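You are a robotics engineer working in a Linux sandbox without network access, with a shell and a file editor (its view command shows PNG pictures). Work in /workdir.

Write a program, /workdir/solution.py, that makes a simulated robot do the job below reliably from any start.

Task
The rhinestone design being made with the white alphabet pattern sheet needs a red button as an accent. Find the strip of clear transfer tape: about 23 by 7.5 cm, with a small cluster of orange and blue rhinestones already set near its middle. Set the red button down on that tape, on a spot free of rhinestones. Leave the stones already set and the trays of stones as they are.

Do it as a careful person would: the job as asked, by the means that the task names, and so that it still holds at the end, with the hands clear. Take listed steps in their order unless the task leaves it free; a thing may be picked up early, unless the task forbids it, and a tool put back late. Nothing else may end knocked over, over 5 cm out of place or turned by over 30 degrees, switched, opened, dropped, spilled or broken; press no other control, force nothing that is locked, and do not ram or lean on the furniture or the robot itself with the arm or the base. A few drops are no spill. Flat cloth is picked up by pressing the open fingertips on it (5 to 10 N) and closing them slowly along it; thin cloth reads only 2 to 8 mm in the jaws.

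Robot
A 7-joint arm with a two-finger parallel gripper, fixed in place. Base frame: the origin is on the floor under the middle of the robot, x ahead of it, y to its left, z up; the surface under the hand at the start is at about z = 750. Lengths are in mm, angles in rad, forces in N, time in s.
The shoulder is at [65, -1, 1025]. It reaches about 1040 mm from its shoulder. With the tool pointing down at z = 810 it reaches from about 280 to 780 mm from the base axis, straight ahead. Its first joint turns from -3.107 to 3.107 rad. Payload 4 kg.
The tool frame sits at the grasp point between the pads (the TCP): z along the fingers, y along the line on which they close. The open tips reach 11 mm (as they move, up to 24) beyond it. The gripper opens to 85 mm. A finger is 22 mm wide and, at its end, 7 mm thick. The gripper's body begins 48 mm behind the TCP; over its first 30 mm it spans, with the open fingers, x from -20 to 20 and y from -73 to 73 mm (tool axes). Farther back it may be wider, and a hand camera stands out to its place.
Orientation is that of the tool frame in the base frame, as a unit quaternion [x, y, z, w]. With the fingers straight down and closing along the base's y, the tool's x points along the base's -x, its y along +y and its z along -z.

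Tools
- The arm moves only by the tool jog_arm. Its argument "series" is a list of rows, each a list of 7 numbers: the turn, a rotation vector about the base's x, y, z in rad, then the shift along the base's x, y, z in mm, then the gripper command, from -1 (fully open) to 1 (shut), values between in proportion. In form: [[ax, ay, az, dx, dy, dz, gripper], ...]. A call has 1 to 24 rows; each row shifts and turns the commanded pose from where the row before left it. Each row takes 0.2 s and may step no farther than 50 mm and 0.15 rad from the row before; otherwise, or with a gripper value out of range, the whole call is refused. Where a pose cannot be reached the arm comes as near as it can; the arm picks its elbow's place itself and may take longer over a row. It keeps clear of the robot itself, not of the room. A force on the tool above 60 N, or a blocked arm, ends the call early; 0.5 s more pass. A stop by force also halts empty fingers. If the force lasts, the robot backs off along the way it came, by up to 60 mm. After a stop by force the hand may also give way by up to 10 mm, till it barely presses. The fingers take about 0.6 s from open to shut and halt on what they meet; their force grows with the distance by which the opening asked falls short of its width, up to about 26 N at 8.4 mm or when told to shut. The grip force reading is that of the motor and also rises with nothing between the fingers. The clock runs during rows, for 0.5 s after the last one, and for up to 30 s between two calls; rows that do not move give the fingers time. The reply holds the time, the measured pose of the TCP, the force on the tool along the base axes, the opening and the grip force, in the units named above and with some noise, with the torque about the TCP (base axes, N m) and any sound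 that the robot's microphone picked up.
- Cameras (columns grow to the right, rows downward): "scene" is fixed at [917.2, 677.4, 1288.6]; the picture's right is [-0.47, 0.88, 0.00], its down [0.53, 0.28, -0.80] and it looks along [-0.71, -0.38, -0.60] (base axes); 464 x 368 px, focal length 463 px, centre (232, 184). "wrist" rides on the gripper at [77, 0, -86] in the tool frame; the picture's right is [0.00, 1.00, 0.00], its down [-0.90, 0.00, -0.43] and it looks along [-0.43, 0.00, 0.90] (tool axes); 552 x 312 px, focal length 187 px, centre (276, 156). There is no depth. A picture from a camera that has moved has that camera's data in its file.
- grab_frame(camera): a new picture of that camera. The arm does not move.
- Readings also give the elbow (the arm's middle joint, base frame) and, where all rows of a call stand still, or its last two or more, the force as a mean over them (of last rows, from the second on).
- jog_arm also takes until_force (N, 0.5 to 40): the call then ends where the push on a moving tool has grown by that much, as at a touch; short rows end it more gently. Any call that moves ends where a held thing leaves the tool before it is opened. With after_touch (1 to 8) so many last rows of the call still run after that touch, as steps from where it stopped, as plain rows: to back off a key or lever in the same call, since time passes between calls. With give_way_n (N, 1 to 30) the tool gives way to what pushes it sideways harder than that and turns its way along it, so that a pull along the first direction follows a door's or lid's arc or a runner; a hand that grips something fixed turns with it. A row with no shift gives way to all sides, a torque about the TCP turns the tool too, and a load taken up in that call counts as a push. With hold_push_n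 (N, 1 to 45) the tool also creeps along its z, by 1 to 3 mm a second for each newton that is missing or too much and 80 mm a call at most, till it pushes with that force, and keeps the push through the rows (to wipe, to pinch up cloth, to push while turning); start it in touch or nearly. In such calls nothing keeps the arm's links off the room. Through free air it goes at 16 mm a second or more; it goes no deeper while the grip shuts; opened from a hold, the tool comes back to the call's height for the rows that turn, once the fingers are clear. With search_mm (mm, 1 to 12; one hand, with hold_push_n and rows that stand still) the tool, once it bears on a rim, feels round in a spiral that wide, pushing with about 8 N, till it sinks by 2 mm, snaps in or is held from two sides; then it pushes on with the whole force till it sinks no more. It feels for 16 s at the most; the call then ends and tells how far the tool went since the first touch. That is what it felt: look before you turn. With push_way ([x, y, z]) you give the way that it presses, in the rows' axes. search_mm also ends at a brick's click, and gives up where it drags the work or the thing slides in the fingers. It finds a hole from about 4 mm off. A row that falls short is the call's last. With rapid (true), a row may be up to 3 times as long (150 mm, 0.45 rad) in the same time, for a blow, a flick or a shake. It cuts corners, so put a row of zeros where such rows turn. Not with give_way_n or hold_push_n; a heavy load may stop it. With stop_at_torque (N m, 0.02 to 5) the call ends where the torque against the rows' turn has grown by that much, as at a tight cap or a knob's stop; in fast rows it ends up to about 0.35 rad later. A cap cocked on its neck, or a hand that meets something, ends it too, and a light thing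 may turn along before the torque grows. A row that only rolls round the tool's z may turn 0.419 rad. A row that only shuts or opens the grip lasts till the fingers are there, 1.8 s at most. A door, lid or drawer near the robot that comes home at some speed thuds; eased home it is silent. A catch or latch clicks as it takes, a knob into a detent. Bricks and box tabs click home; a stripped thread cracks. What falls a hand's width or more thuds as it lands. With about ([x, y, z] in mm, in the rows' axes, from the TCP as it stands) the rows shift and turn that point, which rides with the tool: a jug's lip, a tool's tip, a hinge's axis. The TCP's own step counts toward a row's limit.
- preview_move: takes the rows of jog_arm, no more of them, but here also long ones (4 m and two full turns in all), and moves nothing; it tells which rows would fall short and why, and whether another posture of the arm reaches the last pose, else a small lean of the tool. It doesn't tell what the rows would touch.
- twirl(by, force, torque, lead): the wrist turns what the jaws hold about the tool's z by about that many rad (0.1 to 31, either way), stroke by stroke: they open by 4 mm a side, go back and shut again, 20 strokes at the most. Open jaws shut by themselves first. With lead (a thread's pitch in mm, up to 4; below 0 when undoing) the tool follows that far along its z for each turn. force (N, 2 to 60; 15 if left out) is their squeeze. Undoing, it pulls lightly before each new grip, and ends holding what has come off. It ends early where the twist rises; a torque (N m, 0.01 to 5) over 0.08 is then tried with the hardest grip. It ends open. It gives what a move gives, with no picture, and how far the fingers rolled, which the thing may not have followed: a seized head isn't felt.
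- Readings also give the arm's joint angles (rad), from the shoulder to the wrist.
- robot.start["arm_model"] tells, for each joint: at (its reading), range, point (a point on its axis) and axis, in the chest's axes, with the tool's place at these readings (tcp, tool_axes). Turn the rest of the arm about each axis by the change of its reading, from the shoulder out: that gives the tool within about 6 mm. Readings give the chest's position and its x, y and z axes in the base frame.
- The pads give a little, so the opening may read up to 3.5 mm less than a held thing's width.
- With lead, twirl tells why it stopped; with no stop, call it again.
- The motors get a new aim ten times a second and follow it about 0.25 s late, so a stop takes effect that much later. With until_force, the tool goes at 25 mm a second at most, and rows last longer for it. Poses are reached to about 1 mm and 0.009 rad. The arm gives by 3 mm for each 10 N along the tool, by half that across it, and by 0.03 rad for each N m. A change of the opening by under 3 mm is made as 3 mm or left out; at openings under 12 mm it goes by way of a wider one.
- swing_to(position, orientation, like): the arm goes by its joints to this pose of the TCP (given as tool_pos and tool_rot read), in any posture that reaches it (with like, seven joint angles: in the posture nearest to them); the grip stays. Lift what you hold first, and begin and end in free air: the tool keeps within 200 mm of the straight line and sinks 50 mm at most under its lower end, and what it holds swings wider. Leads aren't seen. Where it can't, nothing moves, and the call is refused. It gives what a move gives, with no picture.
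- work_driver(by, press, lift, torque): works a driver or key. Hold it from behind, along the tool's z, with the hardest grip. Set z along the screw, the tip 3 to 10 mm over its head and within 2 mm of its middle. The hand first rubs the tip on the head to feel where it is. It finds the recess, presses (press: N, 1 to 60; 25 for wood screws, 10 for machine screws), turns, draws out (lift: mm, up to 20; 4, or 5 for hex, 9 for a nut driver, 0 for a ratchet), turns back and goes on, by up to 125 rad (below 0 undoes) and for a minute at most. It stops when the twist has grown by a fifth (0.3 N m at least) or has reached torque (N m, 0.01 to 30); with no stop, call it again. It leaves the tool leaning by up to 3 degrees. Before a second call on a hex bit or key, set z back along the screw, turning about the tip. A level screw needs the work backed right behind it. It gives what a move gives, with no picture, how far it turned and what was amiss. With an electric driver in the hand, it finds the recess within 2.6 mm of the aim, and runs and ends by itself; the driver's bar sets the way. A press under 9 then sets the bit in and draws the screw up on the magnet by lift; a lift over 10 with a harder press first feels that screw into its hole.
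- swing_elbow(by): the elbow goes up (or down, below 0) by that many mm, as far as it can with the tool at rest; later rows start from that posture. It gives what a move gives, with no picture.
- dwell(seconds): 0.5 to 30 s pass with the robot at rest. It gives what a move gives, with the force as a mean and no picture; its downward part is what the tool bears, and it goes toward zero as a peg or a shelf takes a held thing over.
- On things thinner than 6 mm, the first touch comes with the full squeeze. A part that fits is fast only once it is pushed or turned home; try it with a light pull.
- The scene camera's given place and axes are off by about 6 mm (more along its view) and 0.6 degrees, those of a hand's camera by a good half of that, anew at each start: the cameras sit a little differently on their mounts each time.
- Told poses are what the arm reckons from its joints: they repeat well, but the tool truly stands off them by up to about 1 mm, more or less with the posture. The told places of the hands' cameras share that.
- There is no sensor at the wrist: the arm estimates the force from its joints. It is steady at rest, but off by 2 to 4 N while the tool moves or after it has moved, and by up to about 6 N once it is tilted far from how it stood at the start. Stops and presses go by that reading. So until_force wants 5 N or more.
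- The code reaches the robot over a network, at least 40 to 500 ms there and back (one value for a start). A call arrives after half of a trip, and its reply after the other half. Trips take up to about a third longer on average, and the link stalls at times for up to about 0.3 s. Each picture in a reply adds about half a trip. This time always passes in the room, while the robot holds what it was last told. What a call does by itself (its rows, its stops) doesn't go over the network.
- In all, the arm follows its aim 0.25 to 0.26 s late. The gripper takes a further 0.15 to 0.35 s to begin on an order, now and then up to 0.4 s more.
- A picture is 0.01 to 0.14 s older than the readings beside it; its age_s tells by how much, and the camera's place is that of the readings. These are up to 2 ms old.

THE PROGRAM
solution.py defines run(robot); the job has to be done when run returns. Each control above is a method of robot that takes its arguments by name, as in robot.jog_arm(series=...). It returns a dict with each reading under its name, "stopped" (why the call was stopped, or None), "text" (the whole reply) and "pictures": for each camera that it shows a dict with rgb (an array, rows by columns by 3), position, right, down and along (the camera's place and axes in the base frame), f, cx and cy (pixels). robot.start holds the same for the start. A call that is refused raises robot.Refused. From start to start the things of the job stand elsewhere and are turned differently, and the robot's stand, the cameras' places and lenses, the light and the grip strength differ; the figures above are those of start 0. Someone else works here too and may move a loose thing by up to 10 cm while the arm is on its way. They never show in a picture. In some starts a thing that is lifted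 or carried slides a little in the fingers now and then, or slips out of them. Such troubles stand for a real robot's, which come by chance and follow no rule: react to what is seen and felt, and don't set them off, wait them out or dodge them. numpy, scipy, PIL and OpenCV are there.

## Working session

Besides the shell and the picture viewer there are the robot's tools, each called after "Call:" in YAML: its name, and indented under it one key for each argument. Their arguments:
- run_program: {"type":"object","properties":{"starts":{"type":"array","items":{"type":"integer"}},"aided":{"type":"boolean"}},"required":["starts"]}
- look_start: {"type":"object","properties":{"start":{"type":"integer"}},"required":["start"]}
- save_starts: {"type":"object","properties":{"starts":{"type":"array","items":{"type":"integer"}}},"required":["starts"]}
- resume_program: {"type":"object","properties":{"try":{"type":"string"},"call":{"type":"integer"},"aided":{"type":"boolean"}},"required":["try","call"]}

Start 0 reads:
clock: 0.0
tool_pos: [111.1, 446.1, 1007.0]
tool_rot: [0.0, 1.0, 0.0, 0.0]
ft_force: [0.0, 0.0, 0.0]
ft_torque: [0.0, 0.0, 0.0]
gripper_width: 85.2
grip_force: 0.0
joint angles: [1.428, 0.368, -0.038, 1.529, 0.014, 1.243, 1.674]
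elbow: [86.9, 149.1, 1417.0]
chest position: [0.0, -0.0, 1024.9]
chest axes: [[1.0, -0.0004, 0.0], [0.0004, 1.0, 0.0], [0.0, 0.0, 1.0]]
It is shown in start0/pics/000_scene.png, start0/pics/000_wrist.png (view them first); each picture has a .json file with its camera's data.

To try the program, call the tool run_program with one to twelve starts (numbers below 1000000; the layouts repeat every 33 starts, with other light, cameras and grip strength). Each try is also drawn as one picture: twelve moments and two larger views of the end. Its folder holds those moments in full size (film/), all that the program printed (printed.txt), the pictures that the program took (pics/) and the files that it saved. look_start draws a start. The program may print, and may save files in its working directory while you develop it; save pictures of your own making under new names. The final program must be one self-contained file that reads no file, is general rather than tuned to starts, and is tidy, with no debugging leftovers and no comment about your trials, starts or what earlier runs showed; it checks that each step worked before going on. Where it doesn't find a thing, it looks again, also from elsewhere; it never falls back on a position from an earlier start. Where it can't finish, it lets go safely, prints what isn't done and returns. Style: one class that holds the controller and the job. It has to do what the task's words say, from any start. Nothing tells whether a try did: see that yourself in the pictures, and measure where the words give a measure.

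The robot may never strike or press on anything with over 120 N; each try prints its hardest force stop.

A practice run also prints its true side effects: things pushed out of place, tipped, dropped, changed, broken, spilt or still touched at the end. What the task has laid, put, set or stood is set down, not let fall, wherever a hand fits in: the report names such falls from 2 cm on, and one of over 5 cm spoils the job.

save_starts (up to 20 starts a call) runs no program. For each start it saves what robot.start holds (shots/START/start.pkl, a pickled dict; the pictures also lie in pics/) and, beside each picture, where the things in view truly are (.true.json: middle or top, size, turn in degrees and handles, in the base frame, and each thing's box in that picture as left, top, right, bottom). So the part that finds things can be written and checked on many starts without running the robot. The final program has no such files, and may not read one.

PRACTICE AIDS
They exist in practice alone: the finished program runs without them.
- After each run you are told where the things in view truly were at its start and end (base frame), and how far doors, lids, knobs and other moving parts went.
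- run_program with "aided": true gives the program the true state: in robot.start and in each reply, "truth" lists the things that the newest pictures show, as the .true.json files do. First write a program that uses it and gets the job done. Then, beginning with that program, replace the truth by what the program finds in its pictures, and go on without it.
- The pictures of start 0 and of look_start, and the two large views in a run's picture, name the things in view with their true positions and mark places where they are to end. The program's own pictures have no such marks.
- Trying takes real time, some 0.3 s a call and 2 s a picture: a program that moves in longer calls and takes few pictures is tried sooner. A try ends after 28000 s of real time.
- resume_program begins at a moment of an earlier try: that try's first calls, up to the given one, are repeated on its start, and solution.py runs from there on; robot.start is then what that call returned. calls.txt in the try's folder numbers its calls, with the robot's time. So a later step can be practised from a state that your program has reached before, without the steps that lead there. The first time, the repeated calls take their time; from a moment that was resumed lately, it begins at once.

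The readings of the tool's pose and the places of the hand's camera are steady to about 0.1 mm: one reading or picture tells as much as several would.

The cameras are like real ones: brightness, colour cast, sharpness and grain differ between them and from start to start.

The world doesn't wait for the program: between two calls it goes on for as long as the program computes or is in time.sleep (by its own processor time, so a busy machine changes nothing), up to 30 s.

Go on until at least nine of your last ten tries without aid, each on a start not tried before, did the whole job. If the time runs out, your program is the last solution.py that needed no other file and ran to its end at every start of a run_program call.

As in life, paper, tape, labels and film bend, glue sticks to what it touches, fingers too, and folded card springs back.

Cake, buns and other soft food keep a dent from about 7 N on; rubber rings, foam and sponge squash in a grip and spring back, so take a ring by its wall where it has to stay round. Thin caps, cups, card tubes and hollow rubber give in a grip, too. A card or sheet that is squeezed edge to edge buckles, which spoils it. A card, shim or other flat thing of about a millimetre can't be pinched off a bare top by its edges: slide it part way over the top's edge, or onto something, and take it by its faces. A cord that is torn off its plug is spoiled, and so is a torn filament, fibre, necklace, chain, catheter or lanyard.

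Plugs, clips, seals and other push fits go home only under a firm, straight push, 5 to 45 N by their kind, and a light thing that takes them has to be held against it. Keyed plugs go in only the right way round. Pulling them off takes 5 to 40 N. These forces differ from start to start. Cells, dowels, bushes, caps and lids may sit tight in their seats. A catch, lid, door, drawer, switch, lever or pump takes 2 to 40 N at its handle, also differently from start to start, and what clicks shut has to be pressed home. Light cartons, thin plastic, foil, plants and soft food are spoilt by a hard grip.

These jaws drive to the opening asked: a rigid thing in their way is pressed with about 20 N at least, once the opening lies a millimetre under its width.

```bash
cd /workdir; ls -laR . | head -50; cat start0/pics/*.json
```

```text
.:
total 16
drwxr-xr-x  4 agent agent 4096 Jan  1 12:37 .
drwxr-xr-x 22 root  root  4096 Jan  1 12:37 ..
drwxr-xr-x  2 agent agent 4096 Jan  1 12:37 pics
drwxr-xr-x  3 agent agent 4096 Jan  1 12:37 start0

./pics:
total 8
drwxr-xr-x 2 agent agent 4096 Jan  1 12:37 .
drwxr-xr-x 4 agent agent 4096 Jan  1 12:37 ..

./start0:
total 12
drwxr-xr-x 3 agent agent 4096 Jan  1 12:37 .
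drwxr-xr-x 4 agent agent 4096 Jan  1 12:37 ..
drwxr-xr-x 2 agent agent 4096 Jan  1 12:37 pics

./start0/pics:
total 504
drwxr-xr-x 2 agent agent   4096 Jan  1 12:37 .
drwxr-xr-x 3 agent agent   4096 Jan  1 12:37 ..
-rw-r--r-- 1 agent agent    194 Jan  1  1970 000_scene.json
-rw-r--r-- 1 agent agent 274961 Jan  1  1970 000_scene.png
-rw-r--r-- 1 agent agent    192 Jan  1  1970 000_wrist.json
-rw-r--r-- 1 agent agent 220738 Jan  1  1970 000_wrist.png
{"position": [917.2, 677.4, 1288.6], "right": [-0.4746, 0.8802, 0.0], "down": [0.5267, 0.284, -0.8012], "along": [-0.7052, -0.3803, -0.5984], "f": 462.8, "cx": 232.0, "cy": 184.0, "age_s": 0.06}{"position": [33.9, 445.7, 1093.0], "right": [-0.0003, 1.0, 0.0003], "down": [0.9024, 0.0001, 0.4309], "along": [0.4309, 0.0004, -0.9024], "f": 187.3, "cx": 276.0, "cy": 156.0, "age_s": 0.025}
```

View /workdir/start0/pics/000_scene.png

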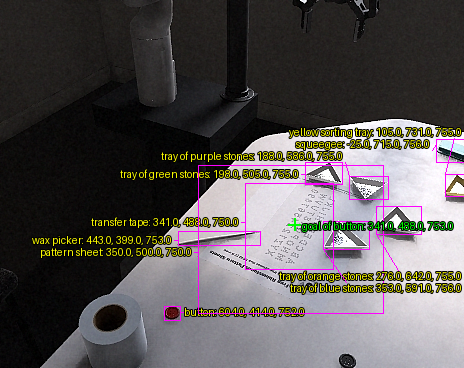

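View /workdir/start0/pics/000_wrist.png

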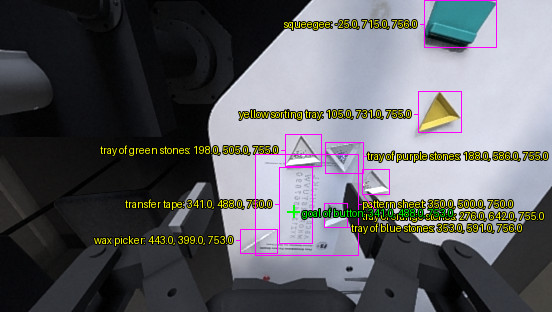

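Call:
save_starts:
  starts: [0,1,2,3,4,5,6,7,8,9,10,11,12,13,14,15,16,17,18,19]

```text
shots/0: start.pkl, pics/000_scene.true.json, pics/000_wrist.true.json
shots/1: start.pkl, pics/000_scene.true.json, pics/000_wrist.true.json
shots/2: start.pkl, pics/000_scene.true.json, pics/000_wrist.true.json
shots/3: start.pkl, pics/000_scene.true.json, pics/000_wrist.true.json
shots/4: start.pkl, pics/000_scene.true.json, pics/000_wrist.true.json
shots/5: start.pkl, pics/000_scene.true.json, pics/000_wrist.true.json
shots/6: start.pkl, pics/000_scene.true.json, pics/000_wrist.true.json
shots/7: start.pkl, pics/000_scene.true.json, pics/000_wrist.true.json
shots/8: start.pkl, pics/000_scene.true.json, pics/000_wrist.true.json
shots/9: start.pkl, pics/000_scene.true.json, pics/000_wrist.true.json
shots/10: start.pkl, pics/000_scene.true.json, pics/000_wrist.true.json
shots/11: start.pkl, pics/000_scene.true.json, pics/000_wrist.true.json
shots/12: start.pkl, pics/000_scene.true.json, pics/000_wrist.true.json
shots/13: start.pkl, pics/000_scene.true.json, pics/000_wrist.true.json
shots/14: start.pkl, pics/000_scene.true.json, pics/000_wrist.true.json
shots/15: start.pkl, pics/000_scene.true.json, pics/000_wrist.true.json
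shots/16: start.pkl, pics/000_scene.true.json, pics/000_wrist.true.json
shots/17: start.pkl, pics/000_scene.true.json, pics/000_wrist.true.json
shots/18: start.pkl, pics/000_scene.true.json, pics/000_wrist.true.json
shots/19: start.pkl, pics/000_scene.true.json, pics/000_wrist.true.json
```

```bash
cd /workdir; ls -R shots/0 pics; cat shots/0/pics/000_scene.true.json; echo; cat shots/0/pics/000_wrist.true.json; python3 -c "
import pickle
d=pickle.load(open('shots/0/start.pkl','rb'))
for k,v in d.items():
    if k=='pictures':
        for c,p in v.items(): print(c,{a:(b if a!='rgb' else b.shape) for a,b in p.items()})
    else: print(k,v)
"; nproc; python3 -c "import cv2,scipy,numpy;print(cv2.__version__,scipy.__version__,numpy.__version__)"; pip list 2>/dev/null
```

```text
pics:

shots/0:
pics
start.pkl

shots/0/pics:
000_scene.json
000_scene.png
000_scene.true.json
000_wrist.json
000_wrist.png
000_wrist.true.json
{"time_s": 0.0, "things": [{"name": "button", "centre": [604.0, 414.0, 752.0], "size": [22.0, 21.0, 4.0], "yaw": -63.0, "tilt": 0, "foot_top_z": [750.0, 754.0], "box": [164, 306, 180, 320]}, {"name": "transfer tape", "centre": [341.0, 488.0, 750.0], "corners": [[453.0, 450.0, 750.0], [455.0, 518.0, 750.0], [229.0, 525.0, 750.0], [227.0, 457.0, 750.0]], "top_z": 750.0, "own_corners": [[455.0, 518.0, 750.0], [229.0, 525.0, 750.0], [227.0, 457.0, 750.0], [453.0, 450.0, 750.0]], "lies_open": 1.0, "box": [245, 183, 333, 269]}, {"name": "tray of green stones", "centre": [198.0, 505.0, 755.0], "size": [64.0, 74.0, 10.0], "yaw": 67.0, "tilt": 0, "foot_top_z": [750.0, 761.0], "box": [305, 162, 342, 184]}, {"name": "tray of purple stones", "centre": [188.0, 586.0, 755.0], "size": [64.0, 74.0, 10.0], "yaw": 131.0, "tilt": 1, "foot_top_z": [750.0, 761.0], "box": [349, 176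, 388, 199]}, {"name": "pattern sheet", "centre": [350.0, 500.0, 750.0], "corners": [[494.0, 388.0, 750.0], [503.0, 598.0, 750.0], [207.0, 612.0, 750.0], [197.0, 402.0, 750.0]], "top_z": 750.0, "own_corners": [[503.0, 598.0, 750.0], [207.0, 612.0, 750.0], [197.0, 402.0, 750.0], [494.0, 388.0, 750.0]], "lies_open": 1.0, "box": [198, 165, 383, 313]}, {"name": "tray of orange stones", "centre": [276.0, 642.0, 755.0], "size": [64.0, 74.0, 10.0], "yaw": -46.0, "tilt": 0, "foot_top_z": [750.0, 760.0], "box": [376, 206, 421, 234]}, {"name": "tray of blue stones", "centre": [353.0, 591.0, 756.0], "size": [64.0, 74.0, 10.0], "yaw": 89.0, "tilt": 0, "foot_top_z": [750.0, 761.0], "box": [323, 221, 369, 249]}, {"name": "yellow sorting tray", "centre": [105.0, 731.0, 755.0], "size": [64.0, 74.0, 10.0], "yaw": -160.0, "tilt": 0, "foot_top_z": [750.0, 760.0], "box": [445, 174, 464, 196]}, {"name": "squeegee", "centre": [-25.0, 715.0, 756.0], "size": [89.0, 60.0, 12.0], "yaw": -102.0, "tilt": 0, "foot_top_z": [750.0, 762.0], "box": [436, 139, 464, 162]}, {"name": "wax picker", "centre": [443.0, 399.0, 753.0], "size": [138.0, 6.0, 6.0], "yaw": 131.0, "tilt": 1, "foot_top_z": [750.0, 756.0], "box": [178, 231, 260, 245]}]}
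{"time_s": 0.0, "things": [{"name": "button", "centre": [604.0, 414.0, 752.0], "size": [22.0, 21.0, 4.0], "yaw": -63.0, "tilt": 0, "foot_top_z": [750.0, 754.0]}, {"name": "transfer tape", "centre": [341.0, 488.0, 750.0], "corners": [[453.0, 450.0, 750.0], [455.0, 518.0, 750.0], [229.0, 525.0, 750.0], [227.0, 457.0, 750.0]], "top_z": 750.0, "own_corners": [[455.0, 518.0, 750.0], [229.0, 525.0, 750.0], [227.0, 457.0, 750.0], [453.0, 450.0, 750.0]], "lies_open": 1.0, "box": [279, 167, 312, 243]}, {"name": "tray of green stones", "centre": [198.0, 505.0, 755.0], "size": [64.0, 74.0, 10.0], "yaw": 67.0, "tilt": 0, "foot_top_z": [750.0, 761.0], "box": [285, 134, 321, 166]}, {"name": "tray of purple stones", "centre": [188.0, 586.0, 755.0], "size": [64.0, 74.0, 10.0], "yaw": 131.0, "tilt": 1, "foot_top_z": [750.0, 761.0], "box": [325, 142, 363, 173]}, {"name": "pattern sheet", "centre": [350.0, 500.0, 750.0], "corners": [[494.0, 388.0, 750.0], [503.0, 598.0, 750.0], [207.0, 612.0, 750.0], [197.0, 402.0, 750.0]], "top_z": 750.0, "own_corners": [[503.0, 598.0, 750.0], [207.0, 612.0, 750.0], [197.0, 402.0, 750.0], [494.0, 388.0, 750.0]], "lies_open": 1.0, "box": [255, 154, 358, 255]}, {"name": "tray of orange stones", "centre": [276.0, 642.0, 755.0], "size": [64.0, 74.0, 10.0], "yaw": -46.0, "tilt": 0, "foot_top_z": [750.0, 760.0], "box": [362, 169, 389, 194]}, {"name": "tray of blue stones", "centre": [353.0, 591.0, 756.0], "size": [64.0, 74.0, 10.0], "yaw": 89.0, "tilt": 0, "foot_top_z": [750.0, 761.0], "box": [324, 203, 347, 227]}, {"name": "yellow sorting tray", "centre": [105.0, 731.0, 755.0], "size": [64.0, 74.0, 10.0], "yaw": -160.0, "tilt": 0, "foot_top_z": [750.0, 760.0], "box": [418, 91, 461, 132]}, {"name": "squeegee", "centre": [-25.0, 715.0, 756.0], "size": [89.0, 60.0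, 12.0], "yaw": -102.0, "tilt": 0, "foot_top_z": [750.0, 762.0], "box": [424, 0, 496, 47]}, {"name": "wax picker", "centre": [443.0, 399.0, 753.0], "size": [138.0, 6.0, 6.0], "yaw": 131.0, "tilt": 1, "foot_top_z": [750.0, 756.0], "box": [240, 229, 277, 253]}]}stopped None
text clock: 0.0
tool_pos: [111.1, 446.1, 1007.0]
tool_rot: [0.0, 1.0, 0.0, 0.0]
ft_force: [0.0, 0.0, 0.0]
ft_torque: [0.0, 0.0, 0.0]
gripper_width: 85.2
grip_force: 0.0
joint angles: [1.428, 0.368, -0.038, 1.529, 0.014, 1.243, 1.674]
elbow: [86.9, 149.1, 1417.0]
chest position: [0.0, -0.0, 1024.9]
chest axes: [[1.0, -0.0004, 0.0], [0.0004, 1.0, 0.0], [0.0, 0.0, 1.0]]
clock 0.0
tool_pos [111.1, 446.1, 1007.0]
tool_rot [0.0, 1.0, 0.0, 0.0]
ft_force [0.0, 0.0, 0.0]
ft_torque [0.0, 0.0, 0.0]
gripper_width 85.2
grip_force 0.0
joint angles [1.428, 0.368, -0.038, 1.529, 0.014, 1.243, 1.674]
elbow [86.9, 149.1, 1417.0]
chest position [0.0, -0.0, 1024.9]
chest axes [[1.0, -0.0004, 0.0], [0.0004, 1.0, 0.0], [0.0, 0.0, 1.0]]
scene {'position': array([ 917.2,  677.4, 1288.6]), 'right': array([-0.4746,  0.8802,  0.    ]), 'down': array([ 0.5267,  0.284 , -0.8012]), 'along': array([-0.7052, -0.3803, -0.5984]), 'f': 462.8, 'cx': 232.0, 'cy': 184.0, 'age_s': 0.06, 'rgb': (368, 464, 3)}
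wrist {'position': array([  33.9,  445.7, 1093. ]), 'right': array([-3.e-04,  1.e+00,  3.e-04]), 'down': array([9.024e-01, 1.000e-04, 4.309e-01]), 'along': array([ 4.309e-01,  4.000e-04, -9.024e-01]), 'f': 187.3, 'cx': 276.0, 'cy': 156.0, 'age_s': 0.025, 'rgb': (312, 552, 3)}
arm_model {'at': [1.4275, 0.36861, -0.03805, 1.52961, 0.01449, 1.24337, 1.6736], 'range': [[-3.05433, 3.05433], [-2.19911, 2.19911], [-3.05433, 3.05433], [0.03491, 2.53073], [-3.05433, 3.05433], [-2.04204, 2.04204], [-3.05433, 3.05433]], 'point': [[60.0, 0.0, -128.4], [65.3, -0.8, 0.0], [82.5, 73.4, 196.2], [86.9, 149.1, 392.6], [100.9, 346.1, 325.7], [111.1, 445.9, 291.7], [110.9, 446.0, 124.2]], 'axis': [[0.0, 0.0, 1.0], [-0.9898, 0.1427, 0.0], [-0.0514, -0.3567, -0.9328], [-0.9941, 0.1075, 0.0137], [-0.0975, -0.942, 0.3213], [-0.9947, 0.1029, 0.0], [0.0, -0.0003, 1.0]], 'slides': [False, False, False, False, False, False, False], 'tcp': [110.9, 446.0, -17.8], 'tool_axes': [[-1.0, 0.0004, 0.0], [0.0004, 1.0, 0.0003], [0.0, 0.0003, -1.0]]}
2
4.12.0 1.16.1 2.3.5
```

```bash
cd /workdir; mkdir -p v; cat > mont.py <<'E'
import sys,cv2,numpy as np
def mont(ims,cols):
    h=max(i.shape[0] for i in ims);w=max(i.shape[1] for i in ims)
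    rows=(len(ims)+cols-1)//cols
    out=np.zeros((rows*h,cols*w,3),np.uint8)
    for k,i in enumerate(ims):
        if i.ndim==2:i=cv2.cvtColor(i,cv2.COLOR_GRAY2BGR)
        out[k//cols*h:k//cols*h+i.shape[0],k%cols*w:k%cols*w+i.shape[1]]=i
    return out
E
python3 -c "
from mont import *
import pickle
for cam in ['scene','wrist']:
  for b in range(2):
    ims=[]
    for s in range(b*10,b*10+10):
        d=pickle.load(open(f'shots/{s}/start.pkl','rb'))
        i=d[cam]['rgb'][...,::-1].copy();cv2.putText(i,str(s),(5,20),0,.7,(0,255,0),2);ims.append(i)
    cv2.imwrite(f'v/{cam}{b}.png',mont(ims,4 if cam=='scene' else 3))
"
python3 -c "
import pickle,json
for s in range(20):
    d=pickle.load(open(f'shots/{s}/start.pkl','rb'))
    t={x['name']:x for c in ['scene','wrist'] for x in json.load(open(f'shots/{s}/pics/000_{c}.true.json'))['things']}
    print(s,d['tool_pos'],d['tool_rot'],d['scene']['position'],d['scene']['f'],d['scene']['rgb'].shape,d['wrist']['f'],d['wrist']['rgb'].shape)
    for k,x in t.items(): print('    ',k,x['centre'],x.get('size'),x.get('yaw'),x.get('own_corners',''),x.get('lies_open',''))
"
```

```text
Traceback (most recent call last):
  File "<string>", line 9, in <module>
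    i=d[cam]['rgb'][...,::-1].copy();cv2.putText(i,str(s),(5,20),0,.7,(0,255,0),2);ims.append(i)
      ~^^^^^
KeyError: 'scene'
Traceback (most recent call last):
  File "<string>", line 6, in <module>
    print(s,d['tool_pos'],d['tool_rot'],d['scene']['position'],d['scene']['f'],d['scene']['rgb'].shape,d['wrist']['f'],d['wrist']['rgb'].shape)
                                        ~^^^^^^^^^
KeyError: 'scene'
```

View /workdir/v/scene0.png

```text
The path /workdir/v/scene0.png does not exist. Please provide a valid path.
```

View /workdir/v/wrist0.png

```text
The path /workdir/v/wrist0.png does not exist. Please provide a valid path.
```

```bash
cd /workdir; 
python3 -c "
from mont import *
import pickle
for cam in ['scene','wrist']:
  for b in range(2):
    ims=[]
    for s in range(b*10,b*10+10):
        d=pickle.load(open(f'shots/{s}/start.pkl','rb'))['pictures']
        i=d[cam]['rgb'][...,::-1].copy();cv2.putText(i,str(s),(5,20),0,.7,(0,255,0),2);ims.append(i)
    cv2.imwrite(f'v/{cam}{b}.png',mont(ims,4 if cam=='scene' else 3))
"
python3 -c "
import pickle,json
for s in range(20):
    D=pickle.load(open(f'shots/{s}/start.pkl','rb'));d=D['pictures']
    t={x['name']:x for c in ['scene','wrist'] for x in json.load(open(f'shots/{s}/pics/000_{c}.true.json'))['things']}
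    print(s,D['tool_pos'],D['tool_rot'],d['scene']['position'],d['scene']['f'],d['scene']['rgb'].shape,d['wrist']['f'],d['wrist']['rgb'].shape)
    for k,x in t.items(): print('    ',k,x['centre'],x.get('size',''),x.get('yaw',''),x.get('own_corners',''),x.get('lies_open',''))
" | sed 's/\.0//g'
```

```text
0 [111.1, 446.1, 1007] [0, 1, 0, 0] [ 917.2  677.4 1288.6] 462.8 (368, 464, 3) 187.3 (312, 552, 3)
     button [604, 414, 752] [22, 21, 4] -63  
     transfer tape [341, 488, 750]   [[455, 518, 750], [229, 525, 750], [227, 457, 750], [453, 450, 750]] 1
     tray of green stones [198, 505, 755] [64, 74, 10] 67  
     tray of purple stones [188, 586, 755] [64, 74, 10] 131  
     pattern sheet [350, 500, 750]   [[503, 598, 750], [207, 612, 750], [197, 402, 750], [494, 388, 750]] 1
     tray of orange stones [276, 642, 755] [64, 74, 10] -46  
     tray of blue stones [353, 591, 756] [64, 74, 10] 89  
     yellow sorting tray [105, 731, 755] [64, 74, 10] -160  
     squeegee [-25, 715, 756] [89, 60, 12] -102  
     wax picker [443, 399, 753] [138, 6, 6] 131  
1 [143.9, 436, 1011.6] [0, 1, -001, 0] [ 649.1  714.9 1388.3] 460.3 (368, 464, 3) 187.3 (312, 552, 3)
     button [464, 600, 752] [22, 21, 4] 180  
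     transfer tape [191, 538, 750]   [[305, 568, 750], [79, 575, 750], [77, 507, 750], [303, 500, 750]] 1
     pattern sheet [200, 550, 750]   [[353, 648, 750], [57, 662, 750], [47, 452, 750], [344, 438, 750]] 1
     tray of green stones [48, 555, 755] [64, 74, 10] 67  
     wax picker [293, 449, 753] [138, 6, 6] 131  
     tray of blue stones [203, 642, 756] [64, 74, 10] 89  
     tray of purple stones [38, 636, 755] [64, 74, 10] 131  
     tray of orange stones [126, 692, 755] [64, 74, 10] -46  
2 [307.7, 333.5, 941.5] [002, 1, 0, 0] [ 831.9  147.9 1259.6] 504 (368, 464, 3) 187.3 (312, 552, 3)
     button [460, 565, 752] [22, 21, 4] 180  
     transfer tape [241, 438, 750]   [[355, 468, 750], [129, 475, 750], [127, 407, 750], [353, 400, 750]] 1
     wax picker [343, 349, 753] [138, 6, 6] 131  
     pattern sheet [250, 450, 750]   [[403, 548, 750], [107, 562, 750], [97, 352, 750], [394, 338, 750]] 1
     tray of blue stones [253, 541, 756] [64, 74, 10] 89  
     tray of green stones [98, 455, 755] [64, 74, 10] 67  
     roll of transfer tape [585, 335, 784] [74, 74, 68] 180  
     tray of purple stones [88, 536, 755] [64, 74, 10] 131  
     tray of orange stones [176, 592, 755] [64, 74, 10] -46  
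     pink sorting tray [596, 447, 755] [64, 74, 10] -85  
     pot lid [663, 385, 772] [38, 37, 8] 180  
     tweezer leg [503, 647, 754]    
     tweezers [508, 655, 754] [4, 120, 9] 180  
     stone brush [570, 622, 755] [225, 9, 10] -88  
3 [-82.7, 419.8, 929.6] [0, 1, -001, 001] [ 597.3  486.1 1479.9] 435.5 (368, 464, 3) 187.3 (312, 552, 3)
     button [403, 365, 752] [22, 21, 4] -59  
     transfer tape [141, 438, 750]   [[255, 468, 750], [29, 475, 750], [27, 407, 750], [253, 400, 750]] 1
     tray of green stones [-2, 456, 755] [64, 74, 10] 67  
     tray of purple stones [-12, 536, 755] [64, 74, 10] 131  
     tray of orange stones [76, 592, 755] [64, 74, 10] -46  
     pattern sheet [150, 450, 750]   [[303, 548, 750], [7, 562, 750], [-3, 352, 750], [294, 338, 750]] 1
     tray of blue stones [153, 542, 756] [64, 74, 10] 89  
     yellow sorting tray [-95, 681, 755] [64, 74, 10] -160  
     squeegee [-225, 665, 756] [89, 60, 12] -102  
     wax picker [243, 349, 753] [138, 6, 6] 131  
4 [204.4, 411.8, 995.8] [001, 1, 0, 0] [ 702.8  358.7 1476. ] 505.5 (368, 464, 3) 187.3 (312, 552, 3)
     button [460, 622, 752] [22, 21, 4] 180  
     transfer tape [241, 488, 750]   [[355, 518, 750], [129, 525, 750], [127, 457, 750], [353, 450, 750]] 1
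     pattern sheet [250, 500, 750]   [[403, 598, 750], [107, 612, 750], [97, 402, 750], [394, 388, 750]] 1
     tray of green stones [98, 505, 755] [64, 74, 10] 67  
     wax picker [343, 399, 753] [138, 6, 6] 131  
     tray of blue stones [253, 591, 756] [64, 74, 10] 89  
     tray of purple stones [88, 586, 755] [64, 74, 10] 131  
     tray of orange stones [176, 642, 755] [64, 74, 10] -46  
     roll of transfer tape [585, 385, 784] [74, 74, 68] 180  
     yellow sorting tray [5, 731, 755] [64, 74, 10] -160  
5 [-157.3, 432, 950.6] [001, 1, 0, 0] [ 629.9  270.1 1410.3] 505.5 (368, 464, 3) 187.3 (312, 552, 3)
     button [323, 524, 752] [22, 21, 4] -31  
     transfer tape [141, 538, 750]   [[255, 568, 750], [29, 575, 750], [27, 507, 750], [253, 500, 750]] 1
     tray of green stones [-2, 556, 755] [64, 74, 10] 67  
     tray of purple stones [-12, 636, 755] [64, 74, 10] 131  
     pattern sheet [150, 550, 750]   [[303, 648, 750], [7, 662, 750], [-3, 452, 750], [294, 438, 750]] 1
     squeegee [-225, 765, 756] [89, 60, 12] -102  
     tray of orange stones [76, 692, 755] [64, 74, 10] -46  
     yellow sorting tray [-95, 781, 755] [64, 74, 10] -160  
     tray of blue stones [153, 642, 756] [64, 74, 10] 89  
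6 [23, 459.4, 1027.1] [0, 1, 001, -001] [ 645.6   31.2 1269.1] 505.5 (368, 464, 3) 187.3 (312, 552, 3)
     button [310, 682, 752] [22, 21, 4] 99  
     transfer tape [191, 488, 750]   [[305, 518, 750], [79, 525, 750], [77, 457, 750], [303, 450, 750]] 1
     tray of green stones [48, 505, 755] [64, 74, 10] 67  
     tray of purple stones [38, 586, 755] [64, 74, 10] 131  
     pattern sheet [200, 500, 750]   [[353, 598, 750], [57, 612, 750], [47, 402, 750], [344, 388, 750]] 1
     tray of orange stones [126, 642, 755] [64, 74, 10] -46  
     tray of blue stones [203, 592, 756] [64, 74, 10] 89  
     yellow sorting tray [-45, 731, 755] [64, 74, 10] -160  
     wax picker [293, 399, 753] [138, 6, 6] 131  
     squeegee [-175, 715, 756] [89, 60, 12] -102  
7 [476.1, 98.5, 1039.4] [001, 1, 0, -001] [-203.   566.  1396.6] 505.5 (368, 464, 3) 187.3 (312, 552, 3)
     button [445, 464, 752] [22, 21, 4] 99  
     transfer tape [241, 438, 750]   [[355, 468, 750], [129, 475, 750], [127, 407, 750], [353, 400, 750]] 1
     roll of transfer tape [585, 335, 784] [74, 74, 68] 180  
     pot lid [663, 385, 772] [38, 37, 8] 180  
     wax picker [343, 349, 753] [138, 6, 6] 131  
8 [505.1, 314.5, 968.8] [0, 1, 0, 0] [-213.   431.  1416.7] 505.5 (368, 464, 3) 187.3 (312, 552, 3)
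     button [460, 702, 752] [22, 21, 4] 180  
     transfer tape [241, 588, 750]   [[355, 618, 750], [129, 625, 750], [127, 557, 750], [353, 550, 750]] 1
     roll of transfer tape [585, 485, 784] [74, 74, 68] 180  
     wax picker [343, 499, 753] [138, 6, 6] 131  
     pot lid [861, 466, 772] [38, 37, 8] 180  
     pink sorting tray [596, 597, 755] [64, 74, 10] -85  
     pattern sheet [250, 600, 750]   [[403, 698, 750], [107, 712, 750], [97, 502, 750], [394, 488, 750]] 1
9 [194.1, 417.1, 950.9] [0, 1, 001, 0] [-114.3  608.3 1392.1] 505.5 (368, 464, 3) 187.3 (312, 552, 3)
     button [545, 405, 752] [22, 21, 4] -122  
     transfer tape [291, 538, 750]   [[405, 568, 750], [179, 575, 750], [177, 507, 750], [403, 500, 750]] 1
     tray of green stones [148, 556, 755] [64, 74, 10] 67  
     pattern sheet [300, 550, 750]   [[453, 648, 750], [156, 662, 750], [147, 452, 750], [444, 438, 750]] 1
     wax picker [393, 449, 753] [138, 6, 6] 131  
     tray of purple stones [138, 636, 755] [64, 74, 10] 131  
     tray of blue stones [303, 642, 756] [64, 74, 10] 89  
     tray of orange stones [226, 692, 755] [64, 74, 10] -46  
     yellow sorting tray [55, 781, 755] [64, 74, 10] -160  
10 [236, 439.7, 932.1] [001, 1, 0, 0] [ 676.9  -82.  1293.2] 505.5 (368, 464, 3) 187.3 (312, 552, 3)
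     button [606, 506, 752] [22, 21, 4] -146  
     transfer tape [341, 588, 750]   [[455, 618, 750], [229, 625, 750], [227, 557, 750], [453, 550, 750]] 1
     tray of green stones [198, 605, 755] [64, 74, 10] 67  
     pattern sheet [350, 600, 750]   [[503, 698, 750], [207, 712, 750], [197, 502, 750], [494, 488, 750]] 1
     wax picker [443, 499, 753] [138, 6, 6] 131  
     tray of purple stones [188, 686, 755] [64, 74, 10] 131  
     tray of blue stones [353, 691, 756] [64, 74, 10] 89  
     tray of orange stones [276, 742, 755] [64, 74, 10] -46  
11 [172.3, 407.2, 956.1] [0, 1, 001, 0] [ -37.5  894.2 1351.5] 505.5 (368, 464, 3) 187.3 (312, 552, 3)
     button [520, 600, 752] [22, 21, 4] 180  
     transfer tape [291, 638, 750]   [[405, 668, 750], [179, 675, 750], [177, 607, 750], [403, 600, 750]] 1
     tray of green stones [148, 656, 755] [64, 74, 10] 67  
     wax picker [393, 549, 753] [138, 6, 6] 131  
     pattern sheet [300, 650, 750]   [[453, 748, 750], [156, 762, 750], [147, 552, 750], [444, 538, 750]] 1
     tray of purple stones [138, 736, 755] [64, 74, 10] 131  
     tray of blue stones [303, 742, 756] [64, 74, 10] 89  
     tray of orange stones [226, 792, 755] [64, 74, 10] -46  
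12 [410.5, 294.3, 1032.7] [001, 1, 0, 0] [ 743.6  824.3 1306.5] 442 (368, 464, 3) 187.3 (312, 552, 3)
     button [516, 550, 752] [22, 21, 4] 180  
     transfer tape [241, 488, 750]   [[355, 518, 750], [129, 525, 750], [127, 457, 750], [353, 450, 750]] 1
     wax picker [343, 399, 753] [138, 6, 6] 131  
     roll of transfer tape [585, 385, 784] [74, 74, 68] 180  
     pot lid [724, 437, 772] [38, 37, 8] 180  
     red stone pot [663, 368, 761] [36, 36, 23] 180  
     pattern sheet [250, 500, 750]   [[403, 598, 750], [107, 612, 750], [97, 402, 750], [394, 388, 750]] 1
     pink sorting tray [596, 497, 755] [64, 74, 10] -85  
     crystal stone pot [727, 370, 761] [36, 36, 23] 180  
     tray of blue stones [253, 591, 756] [64, 74, 10] 89  
13 [431.2, 284.2, 953] [0, 1, 0, -001] [-130.2  711.1 1269.8] 505.5 (368, 464, 3) 187.3 (312, 552, 3)
     button [595, 650, 752] [22, 21, 4] 180  
     transfer tape [341, 588, 750]   [[455, 618, 750], [229, 625, 750], [227, 557, 750], [453, 550, 750]] 1
     wax picker [443, 499, 753] [138, 6, 6] 131  
     roll of transfer tape [685, 485, 784] [74, 74, 68] 180  
     pattern sheet [350, 600, 750]   [[503, 698, 750], [207, 712, 750], [197, 502, 750], [494, 488, 750]] 1
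     pot lid [763, 468, 772] [38, 37, 8] 180  
14 [96.3, 449.4, 1023.8] [-001, 1, 0, 0] [ 866.6  445.4 1347.5] 505.5 (368, 464, 3) 187.3 (312, 552, 3)
     button [417, 637, 752] [22, 21, 4] 160  
     transfer tape [291, 438, 750]   [[405, 468, 750], [179, 475, 750], [177, 407, 750], [403, 400, 750]] 1
     tray of green stones [148, 456, 755] [64, 74, 10] 67  
     tray of purple stones [138, 536, 755] [64, 74, 10] 131  
     tray of orange stones [226, 592, 755] [64, 74, 10] -46  
     pattern sheet [300, 450, 750]   [[453, 548, 750], [156, 562, 750], [147, 352, 750], [444, 338, 750]] 1
     tray of blue stones [303, 542, 756] [64, 74, 10] 89  
     yellow sorting tray [55, 681, 755] [64, 74, 10] -160  
     squeegee [-75, 665, 756] [89, 60, 12] -102  
     wax picker [393, 349, 753] [138, 6, 6] 131  
15 [435, 148.6, 1019.2] [0, 1, 0, 0] [ 115.6  803.4 1432.3] 477.8 (368, 464, 3) 187.3 (312, 552, 3)
     button [358, 344, 752] [22, 21, 4] 16  
     transfer tape [141, 488, 750]   [[255, 518, 750], [29, 525, 750], [27, 457, 750], [253, 450, 750]] 1
     roll of transfer tape [485, 385, 784] [74, 74, 68] 180  
     pot lid [624, 437, 772] [38, 37, 8] 180  
     wax picker [243, 399, 753] [138, 6, 6] 131  
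16 [171.2, 383, 1002.9] [0, 1, 0, 0] [ 681.3 -107.  1263. ] 505.5 (368, 464, 3) 187.3 (312, 552, 3)
     button [460, 600, 752] [22, 21, 4] 180  
     transfer tape [241, 438, 750]   [[355, 468, 750], [129, 475, 750], [127, 407, 750], [353, 400, 750]] 1
     tray of green stones [98, 456, 755] [64, 74, 10] 67  
     pattern sheet [250, 450, 750]   [[403, 548, 750], [106, 562, 750], [97, 352, 750], [394, 338, 750]] 1
     tray of purple stones [88, 536, 755] [64, 74, 10] 131  
     tray of blue stones [253, 542, 756] [64, 74, 10] 89  
     wax picker [343, 349, 753] [138, 6, 6] 131  
     tray of orange stones [176, 592, 755] [64, 74, 10] -46  
     yellow sorting tray [5, 681, 755] [64, 74, 10] -160  
17 [273.6, 370.6, 1028.9] [-002, 1, 001, 002] [ 601.4  798.3 1298.7] 505.5 (368, 464, 3) 187.3 (312, 552, 3)
     button [515, 294, 752] [22, 21, 4] -138  
     transfer tape [241, 438, 750]   [[355, 468, 750], [129, 475, 750], [127, 407, 750], [353, 400, 750]] 1
     wax picker [343, 349, 753] [138, 6, 6] 131  
     pattern sheet [250, 450, 750]   [[403, 548, 750], [107, 562, 750], [97, 352, 750], [394, 338, 750]] 1
     tray of blue stones [253, 541, 756] [64, 74, 10] 89  
     tray of green stones [98, 455, 755] [64, 74, 10] 67  
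     tray of purple stones [88, 536, 755] [64, 74, 10] 131  
     tray of orange stones [176, 592, 755] [64, 74, 10] -46  
     roll of transfer tape [585, 335, 784] [74, 74, 68] 180  
     pink sorting tray [596, 447, 755] [64, 74, 10] -85  
18 [474.6, 266.1, 1003.8] [001, 1, 001, 0] [ 661.8  390.2 1468.3] 505.5 (368, 464, 3) 187.3 (312, 552, 3)
     button [360, 605, 752] [22, 21, 4] 180  
     transfer tape [141, 488, 750]   [[255, 518, 750], [29, 525, 750], [27, 457, 750], [253, 450, 750]] 1
     roll of transfer tape [485, 385, 784] [74, 74, 68] 180  
     pot lid [761, 432, 772] [38, 37, 8] 180  
     pink sorting tray [496, 497, 755] [64, 74, 10] -85  
     wax picker [243, 399, 753] [138, 6, 6] 131  
     dial [835, 390, 798]    
     kitchen timer [835, 390, 767] [62, 62, 34] 180  
19 [110.2, 478.1, 952.2] [001, 1, 001, 001] [ 524.   -16.6 1430.8] 504 (368, 464, 3) 187.3 (312, 552, 3)
     button [460, 665, 752] [22, 21, 4] 180  
     transfer tape [241, 538, 750]   [[355, 568, 750], [129, 575, 750], [127, 507, 750], [353, 500, 750]] 1
     tray of green stones [98, 555, 755] [64, 74, 10] 67  
     tray of purple stones [88, 636, 755] [64, 74, 10] 131  
     pattern sheet [250, 550, 750]   [[403, 648, 750], [107, 662, 750], [97, 452, 750], [394, 438, 750]] 1
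     tray of blue stones [253, 641, 756] [64, 74, 10] 89  
     tray of orange stones [176, 692, 755] [64, 74, 10] -46  
     wax picker [343, 449, 753] [138, 6, 6] 131  
     yellow sorting tray [5, 781, 755] [64, 74, 10] -160  
     squeegee [-125, 765, 756] [89, 60, 12] -102  
```

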